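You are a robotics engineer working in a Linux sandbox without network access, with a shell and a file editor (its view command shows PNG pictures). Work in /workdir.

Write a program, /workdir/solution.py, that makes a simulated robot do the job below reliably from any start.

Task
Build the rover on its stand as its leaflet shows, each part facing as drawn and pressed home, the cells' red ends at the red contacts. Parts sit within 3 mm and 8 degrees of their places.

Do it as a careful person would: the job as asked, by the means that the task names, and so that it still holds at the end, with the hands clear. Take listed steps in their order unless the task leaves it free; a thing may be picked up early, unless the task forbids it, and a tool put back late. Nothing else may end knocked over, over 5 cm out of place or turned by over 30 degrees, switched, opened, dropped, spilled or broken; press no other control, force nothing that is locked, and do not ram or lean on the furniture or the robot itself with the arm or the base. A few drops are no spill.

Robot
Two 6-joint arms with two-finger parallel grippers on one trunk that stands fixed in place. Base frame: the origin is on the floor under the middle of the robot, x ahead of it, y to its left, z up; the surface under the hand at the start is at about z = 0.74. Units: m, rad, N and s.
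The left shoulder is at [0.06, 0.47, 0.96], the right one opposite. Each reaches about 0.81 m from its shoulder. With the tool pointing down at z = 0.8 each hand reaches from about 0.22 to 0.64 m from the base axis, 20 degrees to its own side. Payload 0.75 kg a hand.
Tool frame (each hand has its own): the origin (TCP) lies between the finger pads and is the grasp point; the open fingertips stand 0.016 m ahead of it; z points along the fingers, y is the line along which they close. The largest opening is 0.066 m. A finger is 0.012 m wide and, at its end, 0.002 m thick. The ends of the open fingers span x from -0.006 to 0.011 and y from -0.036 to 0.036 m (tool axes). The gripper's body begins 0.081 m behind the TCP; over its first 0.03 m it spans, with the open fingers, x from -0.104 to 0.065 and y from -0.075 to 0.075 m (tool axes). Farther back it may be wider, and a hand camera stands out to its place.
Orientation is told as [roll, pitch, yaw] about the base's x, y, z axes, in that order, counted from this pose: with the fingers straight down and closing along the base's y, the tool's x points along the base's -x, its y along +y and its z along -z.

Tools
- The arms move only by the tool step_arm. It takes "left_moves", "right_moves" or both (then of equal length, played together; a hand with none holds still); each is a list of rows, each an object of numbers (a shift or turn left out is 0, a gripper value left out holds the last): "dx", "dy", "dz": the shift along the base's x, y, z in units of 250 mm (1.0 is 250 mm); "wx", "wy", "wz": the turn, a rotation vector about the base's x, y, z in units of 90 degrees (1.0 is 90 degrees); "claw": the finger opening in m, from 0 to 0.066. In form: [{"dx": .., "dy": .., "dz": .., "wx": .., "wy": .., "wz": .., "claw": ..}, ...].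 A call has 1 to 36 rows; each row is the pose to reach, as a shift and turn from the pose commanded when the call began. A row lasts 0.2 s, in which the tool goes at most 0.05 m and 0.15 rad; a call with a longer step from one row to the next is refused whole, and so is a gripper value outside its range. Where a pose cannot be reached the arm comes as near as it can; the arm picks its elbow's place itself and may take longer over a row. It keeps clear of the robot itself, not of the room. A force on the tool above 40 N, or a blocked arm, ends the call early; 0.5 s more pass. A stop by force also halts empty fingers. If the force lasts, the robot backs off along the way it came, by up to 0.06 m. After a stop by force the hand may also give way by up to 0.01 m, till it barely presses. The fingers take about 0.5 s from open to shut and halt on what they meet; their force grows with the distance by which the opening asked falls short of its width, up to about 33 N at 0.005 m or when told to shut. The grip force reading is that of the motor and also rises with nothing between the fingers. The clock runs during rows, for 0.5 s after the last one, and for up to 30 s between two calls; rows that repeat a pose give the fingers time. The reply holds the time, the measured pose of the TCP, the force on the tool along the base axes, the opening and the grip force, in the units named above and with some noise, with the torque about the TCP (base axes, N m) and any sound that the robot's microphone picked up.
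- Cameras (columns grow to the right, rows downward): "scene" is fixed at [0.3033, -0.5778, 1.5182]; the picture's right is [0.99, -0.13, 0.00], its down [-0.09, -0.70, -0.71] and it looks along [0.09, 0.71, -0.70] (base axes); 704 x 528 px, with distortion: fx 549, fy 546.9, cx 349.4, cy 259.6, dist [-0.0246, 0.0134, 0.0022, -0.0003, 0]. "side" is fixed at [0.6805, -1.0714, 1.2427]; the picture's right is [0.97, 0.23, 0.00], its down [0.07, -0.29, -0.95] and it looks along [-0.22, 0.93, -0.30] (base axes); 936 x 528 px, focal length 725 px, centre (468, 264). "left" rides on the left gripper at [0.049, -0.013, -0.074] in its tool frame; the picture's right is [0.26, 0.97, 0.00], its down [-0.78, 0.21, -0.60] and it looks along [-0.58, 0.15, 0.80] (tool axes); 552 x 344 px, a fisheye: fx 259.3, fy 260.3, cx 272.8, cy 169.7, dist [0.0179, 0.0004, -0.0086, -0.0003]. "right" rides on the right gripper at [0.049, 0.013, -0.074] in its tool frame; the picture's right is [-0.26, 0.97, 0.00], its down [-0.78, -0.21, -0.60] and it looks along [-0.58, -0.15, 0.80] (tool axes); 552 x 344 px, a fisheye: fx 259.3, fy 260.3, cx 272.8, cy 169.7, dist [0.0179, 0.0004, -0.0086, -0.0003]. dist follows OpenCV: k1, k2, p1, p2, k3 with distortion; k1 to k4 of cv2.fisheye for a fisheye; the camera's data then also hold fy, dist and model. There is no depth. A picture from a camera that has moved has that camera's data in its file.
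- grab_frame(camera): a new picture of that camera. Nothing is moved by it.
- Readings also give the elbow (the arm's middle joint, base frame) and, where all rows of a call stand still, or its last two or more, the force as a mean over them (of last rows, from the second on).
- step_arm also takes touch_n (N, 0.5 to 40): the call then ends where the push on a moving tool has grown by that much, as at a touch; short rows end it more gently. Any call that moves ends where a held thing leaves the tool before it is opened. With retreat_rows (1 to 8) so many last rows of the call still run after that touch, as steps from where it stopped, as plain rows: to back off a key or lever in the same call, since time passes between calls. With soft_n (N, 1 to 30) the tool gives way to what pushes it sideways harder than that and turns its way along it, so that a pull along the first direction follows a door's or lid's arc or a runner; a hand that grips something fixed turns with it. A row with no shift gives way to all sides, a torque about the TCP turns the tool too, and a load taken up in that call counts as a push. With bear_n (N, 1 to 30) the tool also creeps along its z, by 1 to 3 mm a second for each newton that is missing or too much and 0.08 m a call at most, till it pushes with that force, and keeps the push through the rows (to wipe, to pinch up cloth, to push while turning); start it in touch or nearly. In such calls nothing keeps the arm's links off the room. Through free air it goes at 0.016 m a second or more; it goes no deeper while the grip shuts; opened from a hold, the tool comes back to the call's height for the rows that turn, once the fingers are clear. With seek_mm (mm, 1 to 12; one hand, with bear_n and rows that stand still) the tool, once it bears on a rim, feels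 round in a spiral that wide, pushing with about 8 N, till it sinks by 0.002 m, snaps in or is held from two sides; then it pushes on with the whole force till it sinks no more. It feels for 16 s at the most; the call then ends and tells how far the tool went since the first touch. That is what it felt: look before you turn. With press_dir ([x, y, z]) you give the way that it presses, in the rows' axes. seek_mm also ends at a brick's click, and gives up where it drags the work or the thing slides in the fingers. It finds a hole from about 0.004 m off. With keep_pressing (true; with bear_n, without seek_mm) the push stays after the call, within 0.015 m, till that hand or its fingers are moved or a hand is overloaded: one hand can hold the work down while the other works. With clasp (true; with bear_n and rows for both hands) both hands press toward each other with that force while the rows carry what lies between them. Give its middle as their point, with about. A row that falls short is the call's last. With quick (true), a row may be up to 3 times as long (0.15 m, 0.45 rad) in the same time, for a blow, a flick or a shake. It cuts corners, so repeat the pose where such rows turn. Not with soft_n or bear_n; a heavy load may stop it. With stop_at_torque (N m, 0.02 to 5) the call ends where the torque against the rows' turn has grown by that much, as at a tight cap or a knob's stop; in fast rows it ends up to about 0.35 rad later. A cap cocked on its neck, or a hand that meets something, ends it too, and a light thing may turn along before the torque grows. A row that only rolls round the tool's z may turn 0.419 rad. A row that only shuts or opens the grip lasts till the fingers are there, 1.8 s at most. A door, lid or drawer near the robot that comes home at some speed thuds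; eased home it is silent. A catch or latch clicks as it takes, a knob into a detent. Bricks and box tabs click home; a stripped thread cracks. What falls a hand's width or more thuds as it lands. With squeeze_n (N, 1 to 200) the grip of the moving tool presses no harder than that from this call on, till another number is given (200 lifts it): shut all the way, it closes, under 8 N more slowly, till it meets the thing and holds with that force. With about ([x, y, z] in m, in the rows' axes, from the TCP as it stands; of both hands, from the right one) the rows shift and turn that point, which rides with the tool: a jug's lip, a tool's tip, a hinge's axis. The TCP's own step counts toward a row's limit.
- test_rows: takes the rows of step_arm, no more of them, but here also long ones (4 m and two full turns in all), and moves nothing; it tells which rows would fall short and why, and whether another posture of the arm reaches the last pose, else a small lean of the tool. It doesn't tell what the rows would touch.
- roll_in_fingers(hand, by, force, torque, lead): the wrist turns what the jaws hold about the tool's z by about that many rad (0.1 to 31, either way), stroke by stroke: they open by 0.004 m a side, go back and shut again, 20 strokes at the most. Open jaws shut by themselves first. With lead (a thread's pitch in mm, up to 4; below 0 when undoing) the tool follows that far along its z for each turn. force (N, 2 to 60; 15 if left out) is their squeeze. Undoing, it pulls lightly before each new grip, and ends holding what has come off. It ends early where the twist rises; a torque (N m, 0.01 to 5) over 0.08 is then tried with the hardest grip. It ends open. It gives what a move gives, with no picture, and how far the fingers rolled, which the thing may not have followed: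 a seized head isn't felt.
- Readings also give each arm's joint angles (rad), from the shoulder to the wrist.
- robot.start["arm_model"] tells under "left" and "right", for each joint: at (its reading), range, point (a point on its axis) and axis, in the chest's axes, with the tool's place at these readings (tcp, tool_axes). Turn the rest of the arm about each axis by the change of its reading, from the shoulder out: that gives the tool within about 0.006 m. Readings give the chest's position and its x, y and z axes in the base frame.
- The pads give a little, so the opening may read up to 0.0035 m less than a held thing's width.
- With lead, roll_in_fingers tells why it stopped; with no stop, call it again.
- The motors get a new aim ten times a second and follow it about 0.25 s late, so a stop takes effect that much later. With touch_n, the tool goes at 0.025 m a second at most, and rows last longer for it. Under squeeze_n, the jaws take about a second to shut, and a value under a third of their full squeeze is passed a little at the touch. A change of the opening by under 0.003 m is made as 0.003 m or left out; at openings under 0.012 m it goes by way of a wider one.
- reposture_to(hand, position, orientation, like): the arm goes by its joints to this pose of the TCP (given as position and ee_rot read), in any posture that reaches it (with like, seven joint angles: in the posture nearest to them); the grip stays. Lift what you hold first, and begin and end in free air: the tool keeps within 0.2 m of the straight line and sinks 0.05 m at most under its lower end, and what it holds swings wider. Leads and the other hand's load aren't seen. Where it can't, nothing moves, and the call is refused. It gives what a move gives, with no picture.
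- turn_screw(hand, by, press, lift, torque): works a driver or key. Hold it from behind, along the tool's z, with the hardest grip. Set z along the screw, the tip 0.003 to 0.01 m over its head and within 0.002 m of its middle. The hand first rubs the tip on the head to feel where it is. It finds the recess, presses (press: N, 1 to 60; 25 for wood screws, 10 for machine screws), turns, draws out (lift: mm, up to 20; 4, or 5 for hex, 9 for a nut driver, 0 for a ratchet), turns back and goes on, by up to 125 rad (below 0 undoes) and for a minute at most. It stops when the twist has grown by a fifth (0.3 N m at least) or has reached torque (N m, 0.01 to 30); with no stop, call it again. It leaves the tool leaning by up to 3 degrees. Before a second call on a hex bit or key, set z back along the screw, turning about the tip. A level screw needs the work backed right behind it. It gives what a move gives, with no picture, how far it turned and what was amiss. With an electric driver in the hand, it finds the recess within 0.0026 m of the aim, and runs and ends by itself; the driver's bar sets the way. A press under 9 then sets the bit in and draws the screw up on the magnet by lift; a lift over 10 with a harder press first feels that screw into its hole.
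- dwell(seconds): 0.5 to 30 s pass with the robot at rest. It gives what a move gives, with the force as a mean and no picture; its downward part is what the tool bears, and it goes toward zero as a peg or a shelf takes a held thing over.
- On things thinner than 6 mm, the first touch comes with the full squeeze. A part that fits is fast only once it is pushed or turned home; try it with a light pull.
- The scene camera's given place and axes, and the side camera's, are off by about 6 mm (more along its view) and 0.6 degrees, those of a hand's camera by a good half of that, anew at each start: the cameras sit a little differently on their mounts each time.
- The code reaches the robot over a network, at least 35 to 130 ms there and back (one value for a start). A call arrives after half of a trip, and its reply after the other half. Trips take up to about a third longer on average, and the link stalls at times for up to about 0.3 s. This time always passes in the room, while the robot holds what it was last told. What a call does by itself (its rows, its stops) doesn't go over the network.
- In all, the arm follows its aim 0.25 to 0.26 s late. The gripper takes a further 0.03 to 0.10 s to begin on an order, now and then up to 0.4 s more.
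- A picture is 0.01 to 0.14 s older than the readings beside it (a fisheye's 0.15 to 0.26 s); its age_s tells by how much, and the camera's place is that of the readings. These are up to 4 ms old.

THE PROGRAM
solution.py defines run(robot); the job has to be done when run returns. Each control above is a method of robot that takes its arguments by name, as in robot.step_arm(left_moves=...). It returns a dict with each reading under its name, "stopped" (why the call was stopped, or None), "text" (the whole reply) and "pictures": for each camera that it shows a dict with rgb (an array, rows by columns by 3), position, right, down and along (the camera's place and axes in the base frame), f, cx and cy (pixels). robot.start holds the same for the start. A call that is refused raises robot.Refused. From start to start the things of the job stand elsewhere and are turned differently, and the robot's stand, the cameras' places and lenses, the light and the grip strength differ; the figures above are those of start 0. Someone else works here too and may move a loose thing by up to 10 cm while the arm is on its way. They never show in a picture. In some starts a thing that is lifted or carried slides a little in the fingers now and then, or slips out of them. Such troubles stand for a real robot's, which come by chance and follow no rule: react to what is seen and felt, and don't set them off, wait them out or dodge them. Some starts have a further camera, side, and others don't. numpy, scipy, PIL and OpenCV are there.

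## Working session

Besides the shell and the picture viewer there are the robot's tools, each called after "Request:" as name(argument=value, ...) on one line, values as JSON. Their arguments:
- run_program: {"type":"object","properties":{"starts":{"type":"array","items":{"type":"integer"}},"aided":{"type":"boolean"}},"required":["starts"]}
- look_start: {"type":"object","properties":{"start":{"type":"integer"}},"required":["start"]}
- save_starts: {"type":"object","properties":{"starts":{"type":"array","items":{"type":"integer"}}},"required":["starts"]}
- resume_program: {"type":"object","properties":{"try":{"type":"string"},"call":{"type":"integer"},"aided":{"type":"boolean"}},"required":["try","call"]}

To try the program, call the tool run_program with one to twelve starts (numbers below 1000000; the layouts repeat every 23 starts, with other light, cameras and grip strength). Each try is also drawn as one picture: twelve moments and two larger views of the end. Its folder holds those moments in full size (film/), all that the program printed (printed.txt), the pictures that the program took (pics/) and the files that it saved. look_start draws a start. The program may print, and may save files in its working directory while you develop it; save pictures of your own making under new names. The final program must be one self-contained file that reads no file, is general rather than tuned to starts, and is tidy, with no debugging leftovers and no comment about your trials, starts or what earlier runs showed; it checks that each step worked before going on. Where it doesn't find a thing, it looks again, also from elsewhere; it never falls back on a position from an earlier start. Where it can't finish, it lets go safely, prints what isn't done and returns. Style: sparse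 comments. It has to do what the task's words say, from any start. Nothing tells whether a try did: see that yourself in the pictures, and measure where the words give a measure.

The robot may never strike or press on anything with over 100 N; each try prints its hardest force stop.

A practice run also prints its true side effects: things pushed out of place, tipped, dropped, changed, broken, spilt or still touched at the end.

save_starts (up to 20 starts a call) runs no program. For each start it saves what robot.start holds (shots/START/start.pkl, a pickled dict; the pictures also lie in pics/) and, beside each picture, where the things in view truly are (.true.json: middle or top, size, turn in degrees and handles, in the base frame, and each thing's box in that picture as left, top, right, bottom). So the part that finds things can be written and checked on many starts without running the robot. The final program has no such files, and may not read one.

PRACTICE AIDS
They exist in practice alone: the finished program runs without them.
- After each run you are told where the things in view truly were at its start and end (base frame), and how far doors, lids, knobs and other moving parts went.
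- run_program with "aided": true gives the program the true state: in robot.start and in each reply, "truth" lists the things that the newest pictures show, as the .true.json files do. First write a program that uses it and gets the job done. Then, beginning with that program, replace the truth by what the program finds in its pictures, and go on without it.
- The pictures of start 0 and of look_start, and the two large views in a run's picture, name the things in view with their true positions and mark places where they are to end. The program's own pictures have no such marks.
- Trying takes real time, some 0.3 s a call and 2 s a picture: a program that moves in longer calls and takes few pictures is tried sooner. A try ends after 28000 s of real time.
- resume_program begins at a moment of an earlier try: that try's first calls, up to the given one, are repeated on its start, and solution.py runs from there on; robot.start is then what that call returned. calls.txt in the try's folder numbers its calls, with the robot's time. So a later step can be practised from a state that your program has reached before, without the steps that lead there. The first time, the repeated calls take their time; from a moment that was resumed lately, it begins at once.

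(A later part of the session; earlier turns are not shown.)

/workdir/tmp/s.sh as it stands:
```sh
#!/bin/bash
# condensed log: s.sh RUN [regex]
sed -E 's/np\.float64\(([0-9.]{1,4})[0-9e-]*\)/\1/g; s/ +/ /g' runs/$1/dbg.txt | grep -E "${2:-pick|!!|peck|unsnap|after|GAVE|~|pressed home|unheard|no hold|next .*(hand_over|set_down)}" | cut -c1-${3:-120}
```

```bash
cd /workdir; tmp/s.sh 029_start148 '.' 170 | awk '$1>1150' | grep -v "examine\|eyes" | head -110
```

```text
1154 c713 p175 hold
1156 c715 p175 feel [-0.2 -0.5 14.8] push 4.3 [-3.5 1.6 5. ]
1158 c716 p175 feel [-1.8 0.3 8.6] push 1.3 [ 3.6 -1.7 2. ]
1161 c717 p175 feel [-1.2 0.3 5.7] push 5.0 [-1.3 1.6 5.7]
1163 c718 p175 press [-0. -0. -0.5] push 12.8 [-0.9 0.9 13.5] 0
1163 c719 p175 ~ None heard: snap
1164 c719 p175 press [-0.4 -0.4 -1.5] push 16.9 [ 1.1 -4.3 17.6] 1
1168 c722 p175 lift right 0 9.8 [ 2.4 2.1 -2.4]
1173 c726 p176 slid 1.6
1173 c728 p178 after range sensor True 2 0.87 [-1.1 0.2 2.4] 2.8 w [4.5 5.6] rss 487
1186 c733 p180 facing 1.9
1186 c733 p180 lies mast 493.0 89.5 0
1186 c733 p180 pick mast right cost 7.7 (0, 0) 34.0 [-1. 0. -0.3] [ 0. 0. 93.] sunk 0.0 
1201 c743 p181 closed mast [-1.7 -0.1] gap 32.8 of 34.0 33.1
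1203 c745 p182 grip mast 0.88 gap 32.8 [ 2.2 -1.5 3.3 0.5 3.5 0.8] 
1203 c745 p182 next mast right [('finish', inf), ('hand_over', 9.2)]
1218 c749 p183 grip mast 0.61 gap 32.8 [-1.1 0.8 2.6 -0.5 1.8 -0.3] 
1238 c760 p184 closed mast [ 2. -0.5] gap 12.9 of 14.0 33.4
1249 c766 p185 grip mast 0.92 gap 12.8 [-0.4 -0.1 1.5 0.2 -1.3 0.4] 
1249 c766 p185 next mast left [('finish', 1.2)]
1261 c770 p186 grip mast 0.40 gap 12.8 [ 0.3 0.1 -0.3 0.6 1.1 0.7] 
1268 c774 p188 watch mast 0.54 gap 12.8 [ 0.1 0.1 0. -0.1 -1. 0.3] 
1268 c774 p188 facing 2.9
1268 c774 p188 peck mast 0
1273 c778 p188 feel [ 0.5 -0.8 13. ] push 4.8 [-2. 2. 7.9]
1274 c779 p188 feel [ 0.4 -0.8 12.9] push 4.5 [-1.8 3.2 7.6]
1278 c780 p188 feel [-1.4 1.5 4.6] push -0.3 [ 2.3 -4. 2.8]
1280 c781 p188 press [-0.1 -0.2 -0.8] push 12.6 [-0.5 0.9 15.7] 0
1280 c782 p188 ~ None heard: snap
1281 c782 p188 press [ 0.2 -0.3 -1.8] push 16.0 [ 0.8 -2.9 19.1] 1
1286 c786 p189 slid -1.9
1286 c788 p191 after mast True 2 0.70 [-0.7 0.4 2.6] 2.6 w [4.9 5. ] rss 487
1302 c794 p193 lies wheel 229.3 0.3 0
1302 c794 p193 pick wheel left cost 7.3 (0, 0) 20.0 [-0.5 0. -0.9] [10.5 0. 18.2] sunk -1.3 
1316 c803 p194 closed wheel [-0.5 -0.3] gap 19.2 of 20.0 33.6
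1318 c805 p195 grip wheel 0.88 gap 19.2 [-0.5 0.4 -0.4 -1.3 -3.3 0.4] 
1318 c805 p195 next wheel left [('finish', inf), ('hand_over', 8.2)]
1325 c808 p196 grip wheel 0.84 gap 19.2 [ 0.2 -0.2 0.3 1.1 -1.5 0.4] 
1345 c822 p197 closed wheel [ 2.4 -0.3] gap 54.7 of 55.4 32.8
1353 c827 p198 grip wheel 1.92 gap 54.7 [ 0.3 -0.1 -0.3 -0.7 0.2 0.6] 
1353 c827 p198 next wheel right [('finish', 0.7)]
1366 c830 p199 grip wheel 1.85 gap 54.7 [ 0. 0. -0.2 -0.1 -0.2 -0.2] 
1374 c835 p201 watch wheel 1.19 gap 54.7 [-0.7 -0.2 1.3 -2. 0.2 3.1] 
1374 c835 p201 peck wheel 0
1383 c843 p201 feel [ 0. -10.7 0.1] push 4.3 [-3.8 -3.8 -0.8]
1384 c844 p201 feel [-5.3 -2.6 1.3] push 3.6 [-0.8 -3.1 -1.8]
1397 c849 p203 grip wheel 1.59 gap 54.7 [ 0.3 0.1 -0.5 -0.4 -0.2 0.5] BLIND
1397 c849 p203 unsnapped wheel [-5.3 -2.3 -0.6 -0.2 0.5 1. ]
1405 c854 p205 grip wheel 1.65 gap 54.7 [ 0.2 0. -0.3 0. 0.3 -0.1] BLIND
1405 c854 p205 peck wheel 1
1418 c867 p205 feel [ 2.1 -13.5 -0.5] push 3.7 [-2. -6.6 0.7]
1420 c868 p205 feel [ 1.7 -13.6 -0.3] push 6.0 [-0.5 -8.9 0.6]
1424 c869 p205 feel [ 1.2 -13.7 -0.8] push 4.8 [-0.5 -7.7 0.4]
1427 c870 p205 feel [ 0.7 -13.8 -0.7] push 6.6 [ 0.1 -9.5 0.5]
1431 c871 p205 feel [ 0.5 -13.5 -0.7] push 6.1 [-2.3 -9. 0.7]
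1435 c872 p205 feel [ 0.3 -13.6 -0.9] push 6.5 [-1.5 -9.4 1.3]
1443 c877 p207 watch wheel 1.39 gap 54.7 [ 0. 0.1 -0.1 0.8 -0.8 -0.7] 
1443 c877 p207 unsnapped wheel [ 0. -13.6 -2.1 1. -0.8 0.6]
1454 c883 p209 grip wheel 1.78 gap 54.7 [ 0.1 -0.1 -0.2 -0.4 0.5 0.6] BLIND
1454 c883 p209 peck wheel 2
1464 c893 p209 feel [ 0.9 -14. -1.7] push 3.9 [-4.5 -6.8 -0.3]
1465 c894 p209 feel [ 1.1 -14.2 -1.6] push 5.7 [-0.8 -8.6 0.3]
1469 c895 p209 feel [ 0.8 -14.2 -1.5] push 4.6 [-0.1 -7.5 -1.1]
1473 c896 p209 feel [ 0.3 -14.2 -1.6] push 3.6 [ 1.1 -6.5 0.3]
1477 c897 p209 feel [ 0.5 -14.2 -1.6] push 6.8 [-1.3 -9.7 0.3]
1480 c898 p209 feel [ 0.4 -14.2 -1.3] push 5.9 [-0.7 -8.8 -0.1]
1488 c903 p211 watch wheel 1.37 gap 54.7 [ 0.1 0.4 -0.3 -0.3 -0.5 0.6] 
1488 c903 p211 unsnapped wheel [ -0.3 -13.9 -1.9 1.5 0.4 0.2]
1491 c904 p211 !! the wheel doesn't go in
1491 c905 p212 grip wheel 1.78 gap 54.7 [ 0.1 -0.4 0. -0.8 0.8 0.6] 
1491 c905 p212 next wheel right [('finish', 1.8)]
1498 c908 p213 grip wheel 1.74 gap 54.7 [-0. -0. 0. 0.8 -0. -1.1] 
1503 c912 p215 watch wheel 1.47 gap 54.7 [-0.1 0.1 0.3 -0.8 -0.3 1.2] 
1503 c912 p215 peck wheel 0
1516 c924 p215 feel [ 1.3 -13.6 -0.4] push 6.1 [-3.7 -8.1 1.4]
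1518 c925 p215 feel [ 1.3 -13.8 -0.3] push 4.5 [-0.1 -6.5 1.3]
1522 c926 p215 feel [ 1.3 -13.7 -0.2] push 7.2 [ 0.1 -9.2 -0.2]
1525 c927 p215 feel [ 0.9 -13.6 -0.1] push 4.7 [-2. -6.7 0.5]
1529 c928 p215 feel [ 0.7 -13.8 0.1] push 7.9 [ 0.6 -9.9 0.1]
1533 c929 p215 feel [ 0.3 -13.6 0.4] push 6.7 [-2. -8.7 -1. ]
1548 c935 p217 grip wheel 1.66 gap 54.7 [ 0.1 -0.1 -0.1 0.2 1. -0.3] BLIND
1548 c935 p217 unsnapped wheel [ -0.3 -13.7 -0.4 -1.1 -0.1 0.8]
1557 c940 p219 grip wheel 1.75 gap 54.7 [ 0. 0. -0.1 -0.3 0. 1. ] BLIND
1557 c940 p219 peck wheel 1
1568 c951 p219 feel [ 2.2 -13.7 -0.7] push 4.1 [-3.8 -7. -1.4]
1569 c952 p219 feel [ 2.1 -13.9 -0.5] push 4.9 [-0.8 -7.8 1.3]
1573 c953 p219 feel [ 1. -14. -0.5] push 7.3 [ -1.1 -10.2 1.1]
1577 c954 p219 feel [ 0.4 -13.9 -0.3] push 5.6 [-0.2 -8.5 0.2]
1581 c955 p219 feel [ 0.2 -13.8 -0.4] push 4.2 [-0.6 -7.1 1.7]
1584 c956 p219 feel [ 0.4 -13.9 -0.4] push 6.0 [ 1. -8.9 -0.6]
1590 c960 p221 grip wheel 1.73 gap 54.7 [-0. -0. -0. -0.2 -0. 0.3] BLIND
1590 c960 p221 unsnapped wheel [ 0.3 -13.6 -0.2 0.2 0.5 0.7]
1609 c967 p223 watch wheel 1.53 gap 54.7 [-0.1 -0.2 -0. 0.2 -1. 0. ] 
1609 c967 p223 peck wheel 2
1622 c979 p223 feel [ 2.1 -13.8 0. ] push 3.7 [-1.6 -5.6 0.6]
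1623 c980 p223 feel [ 1.9 -14. 0.1] push 5.8 [-0.2 -7.7 1.2]
1627 c981 p223 feel [ 1. -14. 0.] push 7.0 [-0.6 -8.9 1.7]
1631 c982 p223 feel [ 0.5 -14. 0.1] push 5.7 [ 3.6 -7.6 -0.7]
1634 c983 p223 feel [ 0.5 -13.8 0. ] push 4.9 [-1. -6.8 0.5]
1638 c984 p223 feel [ 0.5 -13.9 0. ] push 6.3 [-1.7 -8.2 0.2]
1653 c990 p225 grip wheel 1.76 gap 54.7 [ 0.1 0.2 -0. -0.2 1.1 -0.1] BLIND
1653 c990 p225 unsnapped wheel [ -1.2 -13.7 -0.6 -1.3 -0.1 1.4]
1656 c991 p225 !! the wheel doesn't go in
1656 c992 p226 grip wheel 1.73 gap 54.7 [-0. 0. -0. -0.1 -0.2 0.3] 
1663 c994 p226 aside wheel right [0.] [-88.5 -91.6 10. ]
1672 c997 p227 grip wheel 2.05 gap 54.7 [-0. -0. -0.1 0.2 -0.1 -0.2] 
1686 c1007 p229 lies wheel 161.5 89.9 0
1686 c1007 p229 pick wheel right cost 1.2 (0, 0) 55.4 [-0.6 -0.7 0.4] [0. 0. 0.] sunk -6.3 
1706 c1022 p230 closed wheel [-0.5 1.6] gap 54.1 of 55.4 32.8
1708 c1024 p231 grip wheel 0.96 gap 54.1 [-0.7 -0.3 -0.7 -0.1 0.4 0.1] 
```

```bash
cd /workdir; awk '$1>1140 && $1<1700' runs/029_start148/sight.txt | sed -E 's/ +/ /g' | cut -c1-130; awk '$1>1370 && $1<1420' runs/029_start148/steps.txt | sed -E 's/ +/ /g' | cut -c1-170; cat tmp/ps.py tmp/ms.py
```

```text
1143 p175 right doubt 1.2 jolted 0 step [-0.5 0.7 2.6 0.2 0.2 -0. ] n 150 w 0.47
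1173 p176 left doubt 1.3 jolted 1 step [ 1.2 -1.3 -0.1 -0.4 0.2 0. ] n 139 w 0.33
1173 p177 left doubt 1.2 jolted 0 step [-0.4 -0.9 0. -0.3 0.2 -0. ] n 139 w 0.33
1173 p178 right doubt 1.1 jolted 0 step [-2. -0. 1. 0. 0.4 0.1] n 138 w 0.51
1182 p179 right doubt 3.1 jolted 0 step [0. 0. 0. 0. 0. 0.] n 0 w 0.00
1186 p180 right doubt 2.7 jolted 0 step [0. 0. 0. 0. 0. 0.] n 0 w 0.00
1192 p181 right doubt 2.9 jolted 0 step [0. 0. 0. 0. 0. 0.] n 0 w 0.00
1203 p182 right doubt 2.9 jolted 0 step [0. 0. 0. 0. 0. 0.] n 0 w 0.00
1218 p183 right doubt 2.1 jolted 0 step [-3.2 1.1 -2.9 0.2 0.6 0.1] n 75 w 0.33
1229 p184 left doubt 2.1 jolted 0 step [-3.4 0.2 1.1 0. 0.6 -0.2] n 115 w 0.54
1249 p185 left doubt 1.4 jolted 0 step [-1. -0.2 0.5 0.1 0.5 0.2] n 150 w 0.52
1261 p186 left doubt 1.3 jolted 0 step [-2.9 0.9 -0.5 0.1 0.4 0.1] n 113 w 0.34
1268 p187 right doubt 1.7 jolted 0 step [-4.3 0.6 0.4 0.1 1.4 -0.1] n 210 w 0.36
1268 p188 left doubt 1.2 jolted 0 step [-0.8 1.2 0.6 0.1 0.1 0.2] n 65 w 0.23
1286 p189 left doubt 1.3 jolted 1 step [-2.2 1.3 2.3 0.2 -0.1 0.1] n 76 w 0.27
1286 p190 left doubt 1.2 jolted 0 step [-0.1 0.2 0.9 -0. 0. 0.1] n 69 w 0.29
1286 p191 right doubt 1.2 jolted 0 step [ 0.8 -0.1 0.8 0. 0.5 -0.4] n 207 w 0.38
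1298 p192 left doubt 1.7 jolted 0 step [0. 0. 0. 0. 0. 0.] n 0 w 0.00
1302 p193 left doubt 1.8 jolted 0 step [-0.4 -0.1 -0.1 0. 0. -0.1] n 20 w 0.26
1308 p194 left doubt 2.0 jolted 0 step [-3. 0.7 -1.1 0.2 0.4 -0.2] n 16 w 0.21
1318 p195 left doubt 2.0 jolted 0 step [-2.2 -0.2 -0.2 0. 0.3 -0.2] n 10 w 0.18
1325 p196 left doubt 2.2 jolted 0 step [ 0.3 -0.6 1.5 -0.1 1.1 0.8] n 154 w 0.51
1333 p197 right doubt 2.3 jolted 0 step [-0.7 1. -0.7 -0.1 0.3 0.4] n 96 w 0.29
1353 p198 right doubt 1.7 jolted 0 step [-0.4 0.4 -1.5 0. 0.2 0.1] n 48 w 0.33
1366 p199 right doubt 1.8 jolted 0 step [-0.4 -0.4 -1.2 -0.1 -0. 0. ] n 14 w 0.38
1374 p200 left doubt 1.9 jolted 0 step [-0.8 0.2 -1.4 -0.1 0.2 0.2] n 129 w 0.28
1374 p201 right doubt 1.8 jolted 0 step [-0.3 -0.4 -1.3 -0.1 -0. 0. ] n 17 w 0.36
1397 p202 left doubt 1.8 jolted 0 step [-2.4 1.2 -0.5 0.2 0.5 0.1] n 56 w 0.16
1397 p203 right doubt 1.7 jolted 0 step [-0.5 -0.6 -1.9 -0.2 0. 0. ] n 7 w 0.10
1405 p204 left doubt 1.7 jolted 0 step [-0.1 -0.1 -0.2 0.1 0. -0.1] n 78 w 0.16
1405 p205 right doubt 1.8 jolted 0 step [-0.7 -0.6 -2.1 -0.2 -0. 0.1] n 5 w 0.08
1443 p206 left doubt 1.8 jolted 0 step [ 0.2 1.5 -1.1 0.2 0. 0.1] n 89 w 0.39
1443 p207 right doubt 1.7 jolted 0 step [-0.9 -0.5 -1.6 -0.2 -0. 0.1] n 5 w 0.07
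1454 p208 left doubt 1.8 jolted 0 step [-2. 1. -3.1 0. 0.4 0.2] n 93 w 0.19
1454 p209 right doubt 1.8 jolted 0 step [-0.6 -0.1 -0.5 -0. 0. 0.1] n 4 w 0.11
1488 p210 left doubt 1.3 jolted 0 step [ 1. 0.7 -0.8 0.1 -0.2 -0. ] n 92 w 0.40
1488 p211 right doubt 1.7 jolted 0 step [-0.5 -0.5 -1.8 -0.2 -0. 0. ] n 4 w 0.07
1491 p212 right doubt 1.8 jolted 0 step [-0.7 -0.7 -2.4 -0.3 -0. 0.1] n 4 w 0.08
1498 p213 right doubt 1.8 jolted 0 step [ 1.2 0.2 0.3 -0. 0.2 -0.3] n 21 w 0.11
1503 p214 left doubt 1.6 jolted 0 step [ 0. 1.1 -1. 0.2 -0.1 -0.1] n 92 w 0.40
1503 p215 right doubt 1.7 jolted 0 step [-0.6 -0.1 0.1 -0. 0.1 0.1] n 23 w 0.09
1548 p216 left doubt 1.8 jolted 0 step [-0.8 0.7 -1.2 -0.1 0.1 0.4] n 83 w 0.17
1548 p217 right doubt 1.7 jolted 0 step [-1. 0. 0.1 0. 0.1 0.2] n 28 w 0.11
1557 p218 left doubt 2.1 jolted 0 step [ 1.2 2.3 -1.2 0.4 -0.3 -0.4] n 51 w 0.23
1557 p219 right doubt 1.7 jolted 0 step [-0.9 -0. 0.2 0. 0.1 0.1] n 25 w 0.10
1590 p220 left doubt 1.8 jolted 0 step [-1.3 0.8 -1.8 -0.1 0.2 0.4] n 87 w 0.18
1590 p221 right doubt 1.7 jolted 0 step [-1.3 -0.3 -0. -0. -0. 0.3] n 29 w 0.10
1609 p222 left doubt 1.3 jolted 0 step [-0.3 0.6 -0.7 0.1 -0. -0.1] n 92 w 0.40
1609 p223 right doubt 1.7 jolted 0 step [-1.2 0. 0.5 0.1 0.1 0.2] n 24 w 0.11
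1653 p224 left doubt 1.8 jolted 0 step [-1.1 0. -1.1 -0.3 0.2 0.5] n 84 w 0.17
1653 p225 right doubt 1.7 jolted 0 step [-1.2 -0.1 0.4 0.1 -0.1 0.3] n 25 w 0.10
1656 p226 right doubt 1.7 jolted 0 step [ 0. 0.1 0. -0. 0.2 -0.1] n 17 w 0.08
1672 p227 right doubt 1.6 jolted 0 step [-0.2 -1.1 -1.2 -0.2 -0.1 0.2] n 47 w 0.22
1681 p228 right doubt 1.8 jolted 0 step [ 0.1 0.2 0.3 0. -0. -0. ] n 5 w 0.64
1686 p229 right doubt 1.6 jolted 0 step [-2.1 -1.1 -3.8 -0.5 0.2 0.4] n 77 w 0.17
1693 p230 right doubt 1.7 jolted 0 step [-1.1 -0.9 -2.1 -0.3 0.1 0.1] n 32 w 0.17
1374 c835 right left 20.0 aside [-1.2 0. 0.8] turn [ 0.3 -3.6 0.2] push -0.3 F [-1.6 -1.3 0.9] lag [-0.4 13.8 -5.1 -1.7 3.2 3.8]
1376 c836 right left 19.1 aside [-1.7 0. 2. ] turn [ 0.3 -2.5 0.4] push -2.1 F [ 3.2 0.5 -2.4] lag [ 2.2 -13. 4.6 0.2 1.5 -1.5]
1377 c837 right left 15.1 aside [-0.3 0. 2. ] turn [ 0.4 -1.6 0.3] push 0.0 F [ 4. 1.5 -3.3] lag [ -0.8 -14.3 6.9 5.9 2.5 -9.7]
1378 c838 right left 13.1 aside [-0.9 0. 0.1] turn [ 0.4 -0.7 0.4] push 0.0 F [ 2.4 0.5 -2.2] lag [ -0.2 -11.7 6.7 8.4 4.9 -17.2]
1379 c839 right left 12.7 aside [-1.5 0. -0.7] turn [0.3 0.1 0.4] push -1.9 F [ 3.4 2.4 -3. ] lag [ -0.6 -10.7 7.5 5.1 9.7 -12.4]
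1380 c840 right left 13.0 aside [0.2 0. 0.6] turn [ 0.2 -0.1 0.3] push -0.4 F [ 3.1 0.9 -2.3] lag [ 0.4 -11.1 4.9 3.9 8.1 -11.8]
1381 c841 right left 11.5 aside [0.1 0. 2.1] turn [ 0.6 -0.3 0.9] push 0.2 F [-0.1 0.3 -2.4] lag [ -0.9 -10.5 -8.7 3.6 7.4 -4.8]
1382 c842 right left 11.4 aside [-0.4 0. 1.3] turn [0.6 0.1 0.7] push 3.2 F [ 0. -2.7 -3.4] lag [ 3.4 -9.6 -13.1 1.4 9.3 2.6]
1383 c843 right left 10.7 aside [-0. 0. -0.1] turn [0.5 0. 0.5] push 4.3 F [-3.8 -3.8 -0.8] lag [ 4.4 16.2 -19.7 -0.9 13.7 2.5]
1405 c854 right left 20.9 aside [1.3 0. 0.9] turn [ 0.5 -0.1 0.1] push -0.7 F [-0.8 -0.5 -1.2] lag [-5.2 14.6 7.1 3.2 1.1 -6. ]
1407 c855 right left 17.2 aside [-0.1 0. -0.8] turn [ 0.2 -0.1 0.4] push 0.0 F [-1.6 -1.1 0.6] lag [ 0.6 18.4 -8.6 -0.8 5. 1.2]
1408 c856 right left 13.9 aside [-0.9 0. 1. ] turn [0.3 0. 0.4] push 0.0 F [-2.3 -2.9 1.4] lag [ 1.3 17.5 -8.7 -2.4 2.8 3.1]
1409 c857 right left 13.9 aside [-1.2 0. 1.1] turn [ 0.3 -0. 0.4] push -0.8 F [-1.7 -2.1 1.5] lag [ 1. 16.5 -6.5 0.5 8.8 -6.4]
1410 c858 right left 13.8 aside [-1. 0. 0.6] turn [0.2 0.3 0.1] push -1.4 F [-0.1 -1.5 -0.4] lag [ 0.6 16.4 -5.8 0.4 13.9 -1. ]
1411 c859 right left 13.9 aside [0.1 0. 0.3] turn [-0.1 -0.5 0. ] push -1.3 F [-0.7 -1.6 0. ] lag [ 2. 15.6 -5.4 3. 10.2 -8.8]
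1412 c860 right left 13.4 aside [-1.1 0. 0.5] turn [ 0.2 -0.2 0.1] push 0.7 F [-4.7 -3.6 1.2] lag [ 4.4 16. -4.3 8.9 0.2 -13. ]
1413 c861 right left 13.4 aside [-1.4 0. 0.3] turn [ 0.2 0.3 -0.2] push 0.2 F [-3. -3.1 1.9] lag [ 4.9 14.8 -2.3 -2.7 5.1 -4. ]
1414 c862 right left 13.5 aside [-1.5 0. 0.5] turn [ 0.2 0.3 -0. ] push 1.2 F [-1.4 -4.1 1.4] lag [ 8.7 15.6 -4.6 1.4 6.6 7.7]
1414 c863 right left 13.6 aside [-1.6 0. 0.6] turn [0.1 0. 0.3] push 1.9 F [-1. -4.8 0.3] lag [12.4 15.7 -6.2 0.8 7.9 7.1]
1416 c864 right left 13.5 aside [-1.7 0. 0.7] turn [ 0. -0.2 0.3] push 0.5 F [-2.4 -3.4 1.3] lag [16.5 14.5 -5.3 2.7 7.3 2.5]
1416 c865 right left 13.5 aside [-1.9 0. 0.6] turn [ 0. -0.2 0.3] push 2.2 F [-2.5 -5.1 0.7] lag [20.2 14.3 -4.4 6.6 8.9 -6.8]
1417 c866 right left 13.6 aside [-2. 0. 0.6] turn [-0. -0.1 0.4] push 2.6 F [-0.9 -5.5 0.9] lag [23.8 14.5 -6. 4.3 11.6 -5.1]
1418 c867 right left 13.5 aside [-2.1 0. 0.5] turn [ 0.1 -0. 0.2] push 3.7 F [-2. -6.6 0.7] lag [27.7 13.9 -3.3 11. 13. -9.4]
# sheet of whole pictures with the believed outlines: ps.py RUN i j k ...
import sys; sys.path.insert(0,'/workdir')
from V import *
L=Log(sys.argv[1]); ims=[]
for i in map(int,sys.argv[2:]):
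    p=L.pic(i); outl=[Outline(p,s,T,[b for b in p.bodies if b[1] is not T],3) for s,T in p.bodies if s is CHASSIS or any(s is k.shape for k in KINDS.values())]
    im=overlay(p,[o for o in outl if len(o.pixels)],1.4 if p.rgb.shape[1]<600 else 1.1); cv2.putText(im,'p%d'%i,(3,14),0,.5,(255,255,0),1); ims.append(im)
sheet(ims,2)
# sheet of match overlays: ms.py RUN first last
import sys,glob,cv2,numpy as np
fs=[f for f in sorted(glob.glob(f'/workdir/runs/{sys.argv[1]}/m/*.jpg')) if int(sys.argv[2])<=int(f.split('/')[-1][:3])<=int(sys.argv[3])]
ims=[]
for f in fs:
    im=cv2.imread(f); h=im.shape[0]; ims+=[im[:,k:k+h] for k in range(0,im.shape[1],h)]
ims=ims[:30]; nc=6 if len(ims)>8 else 4
while len(ims)%nc: ims.append(ims[0]*0)
cv2.imwrite('/workdir/tmp/a.png',np.vstack([np.hstack(ims[i:i+nc]) for i in range(0,len(ims),nc)]))
```

```bash
cd /workdir; tmp/s.sh 029_start148 '!!|GAVE|~|pick|slid|aside|unsnap' 130 | awk '$1>1700' | head -70
```

```text
1768 c1054 p236 unsnapped wheel [ 1.3 -14.6 1.6 -0.8 -0.2 0.6]
1814 c1078 p240 unsnapped wheel [ -0.6 -15.2 -0.3 -0.4 -0.6 0.5]
1860 c1102 p244 unsnapped wheel [ -0.7 -15. -1.7 -0.4 0.1 1.3]
1863 c1103 p244 !! the wheel doesn't go in
1910 c1127 p250 unsnapped wheel [ 2. -15.6 -0.6 -0.4 -0.2 0.4]
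1953 c1148 p254 unsnapped wheel [ 3.8 -16.1 -0.2 -0.5 -0.4 0. ]
1981 c1164 p258 unsnapped wheel [-5. -7.5 2.2 -1.2 -0.3 0.7]
1984 c1165 p258 !! the wheel doesn't go in
1988 c1167 p259 aside wheel right [0.1] [-93.8 -92.5 10. ]
2018 c1182 p262 pick wheel right cost 3.1 (0, 0) 55.4 [-0.4 -0.7 0.6] [ 0. 0. -0.] sunk -6.7 
2091 c1222 p269 unsnapped wheel [ 2.3 -14.5 -1.7 0.3 -2.1 -0.1]
2129 c1244 p273 unsnapped wheel [ 6.6 -20.4 -1.3 0.6 0.1 -0.5]
2165 c1265 p277 unsnapped wheel [ 6.7 -19.1 -0.5 0.5 -0.1 -0.5]
2168 c1266 p277 !! the wheel doesn't go in
2239 c1302 p283 unsnapped wheel [ 4.4 -18.4 1.6 -0. -0.2 0.7]
2289 c1328 p287 unsnapped wheel [ 0.6 -13.7 0.5 -0.6 -2.5 1.5]
2348 c1366 p291 unsnapped wheel [ 0.2 -14.3 -1. -0. -0.4 0.9]
2351 c1367 p291 !! the wheel doesn't go in
2356 c1369 p292 aside wheel right [1.7] [ -77.1 -297.2 10. ]
2383 c1383 p295 pick wheel right cost 3.6 (0, 0) 55.4 [ 0.5 -0.7 0.5] [0. 0. 0.] sunk -7.4 
2458 c1428 p302 unsnapped wheel [ 7.5 -20.3 -0.2 0.1 -0.7 -1.6]
2500 c1448 p306 unsnapped wheel [ -5.5 -13. -2.5 -0.2 0.5 1.8]
2550 c1473 p310 unsnapped wheel [-5. -9.4 -2.8 -0.1 0.5 1.4]
2552 c1474 p310 !! the wheel doesn't go in
2602 c1500 p316 unsnapped wheel [ 4.7 -18.5 -2.3 0.3 0. 0.1]
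2646 c1521 p320 unsnapped wheel [ 3. -16.7 -1.8 0.2 -0.3 -0.4]
2688 c1541 p324 unsnapped wheel [ 2.5 -15.9 -1.9 -0.6 -0.4 -0. ]
2690 c1542 p324 !! the wheel doesn't go in
2695 c1544 p325 aside wheel right [0.1] [-84.3 -96.8 10. ]
2719 c1557 p328 pick wheel right cost 5.7 (0, 0) 55.4 [-0.1 -0.9 0.5] [0. 0. 0.] sunk -7.4 
2791 c1592 p335 unsnapped wheel [ 1.7 -15.2 -0.5 0.6 3.9 -0.5]
2822 c1609 p339 unsnapped wheel [ 5.5 -27. 3. 0.7 1.2 -0.9]
2855 c1627 p343 unsnapped wheel [ 4.8 -25.8 6.3 0.9 0.9 -0.6]
2858 c1628 p343 !! the wheel doesn't go in
2920 c1658 p349 unsnapped wheel [ -0.1 -14.4 -0.7 -1.1 -0.9 0.4]
2968 c1682 p353 unsnapped wheel [ 0. -14.5 -0.6 -0.7 0.5 1. ]
3017 c1708 p357 unsnapped wheel [ -0.5 -15.4 -1.2 0.1 -0.7 0.4]
3020 c1709 p357 !! the wheel doesn't go in
3027 c1712 p358 aside wheel right [0.1] [-103.1 -95. 10. ]
3049 c1725 p361 pick wheel right cost 6.7 (0, 0) 55.4 [-0.6 0.7 -0.4] [ 0. -5. 0.] sunk -4.3 
3119 c1760 p368 unsnapped wheel [ 4.2 -17.3 0.4 -0.4 0.3 0.1]
3159 c1778 p372 unsnapped wheel [ 1.1 -14.6 -1.2 -0.6 0.6 1.2]
3203 c1799 p376 unsnapped wheel [ 0.3 -15.1 0.1 -0.7 0.4 0.8]
3206 c1800 p376 !! the wheel doesn't go in
3257 c1826 p382 unsnapped wheel [ 2.5 -15.4 -2.5 0. -0.2 0.9]
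3305 c1850 p386 unsnapped wheel [ 4.3 -16.9 -1.3 -0.4 -0.7 0.6]
3351 c1873 p390 unsnapped wheel [ 4. -15.6 -0.9 -0.3 -0.5 1.1]
3353 c1874 p390 !! the wheel doesn't go in
3353 c1874 p390 GAVE UP wheel the wheel doesn't go in
3361 c1876 p390 aside wheel right [0.] [ -90.9 -125.3 10. ]
3388 c1891 p393 pick wheel left cost 6.9 (0, 0) 55.4 [-0.7 -0.7 -0. ] [0. 0. 0.] sunk 0.6 
3411 c1906 p395 ~ stopped in row 20 (left hand): the held thing left the tool; the commanded pose is now the measured one heard: t
3418 c1906 p395 !! the arm was stopped on its way
3418 c1907 p396 !! the wheel has slipped out
3421 c1909 p397 slid -3.8
3444 c1918 p401 pick wheel right cost 4.2 (0, 0) 55.4 [-1. -0.3 -0. ] [2.3 5.6 0. ] sunk 0.8 
3516 c1957 p408 unsnapped wheel [ 4.5 -18.2 -1. 0.2 -0.6 -2.5]
3560 c1977 p412 unsnapped wheel [ 5.1 -14.7 -0.8 0.8 0.4 -2.4]
```

```bash
cd /workdir; OMP_NUM_THREADS=1 python tmp/ps.py 029_start148 199 200 201 202 206 207
```

```text
(no output)
```

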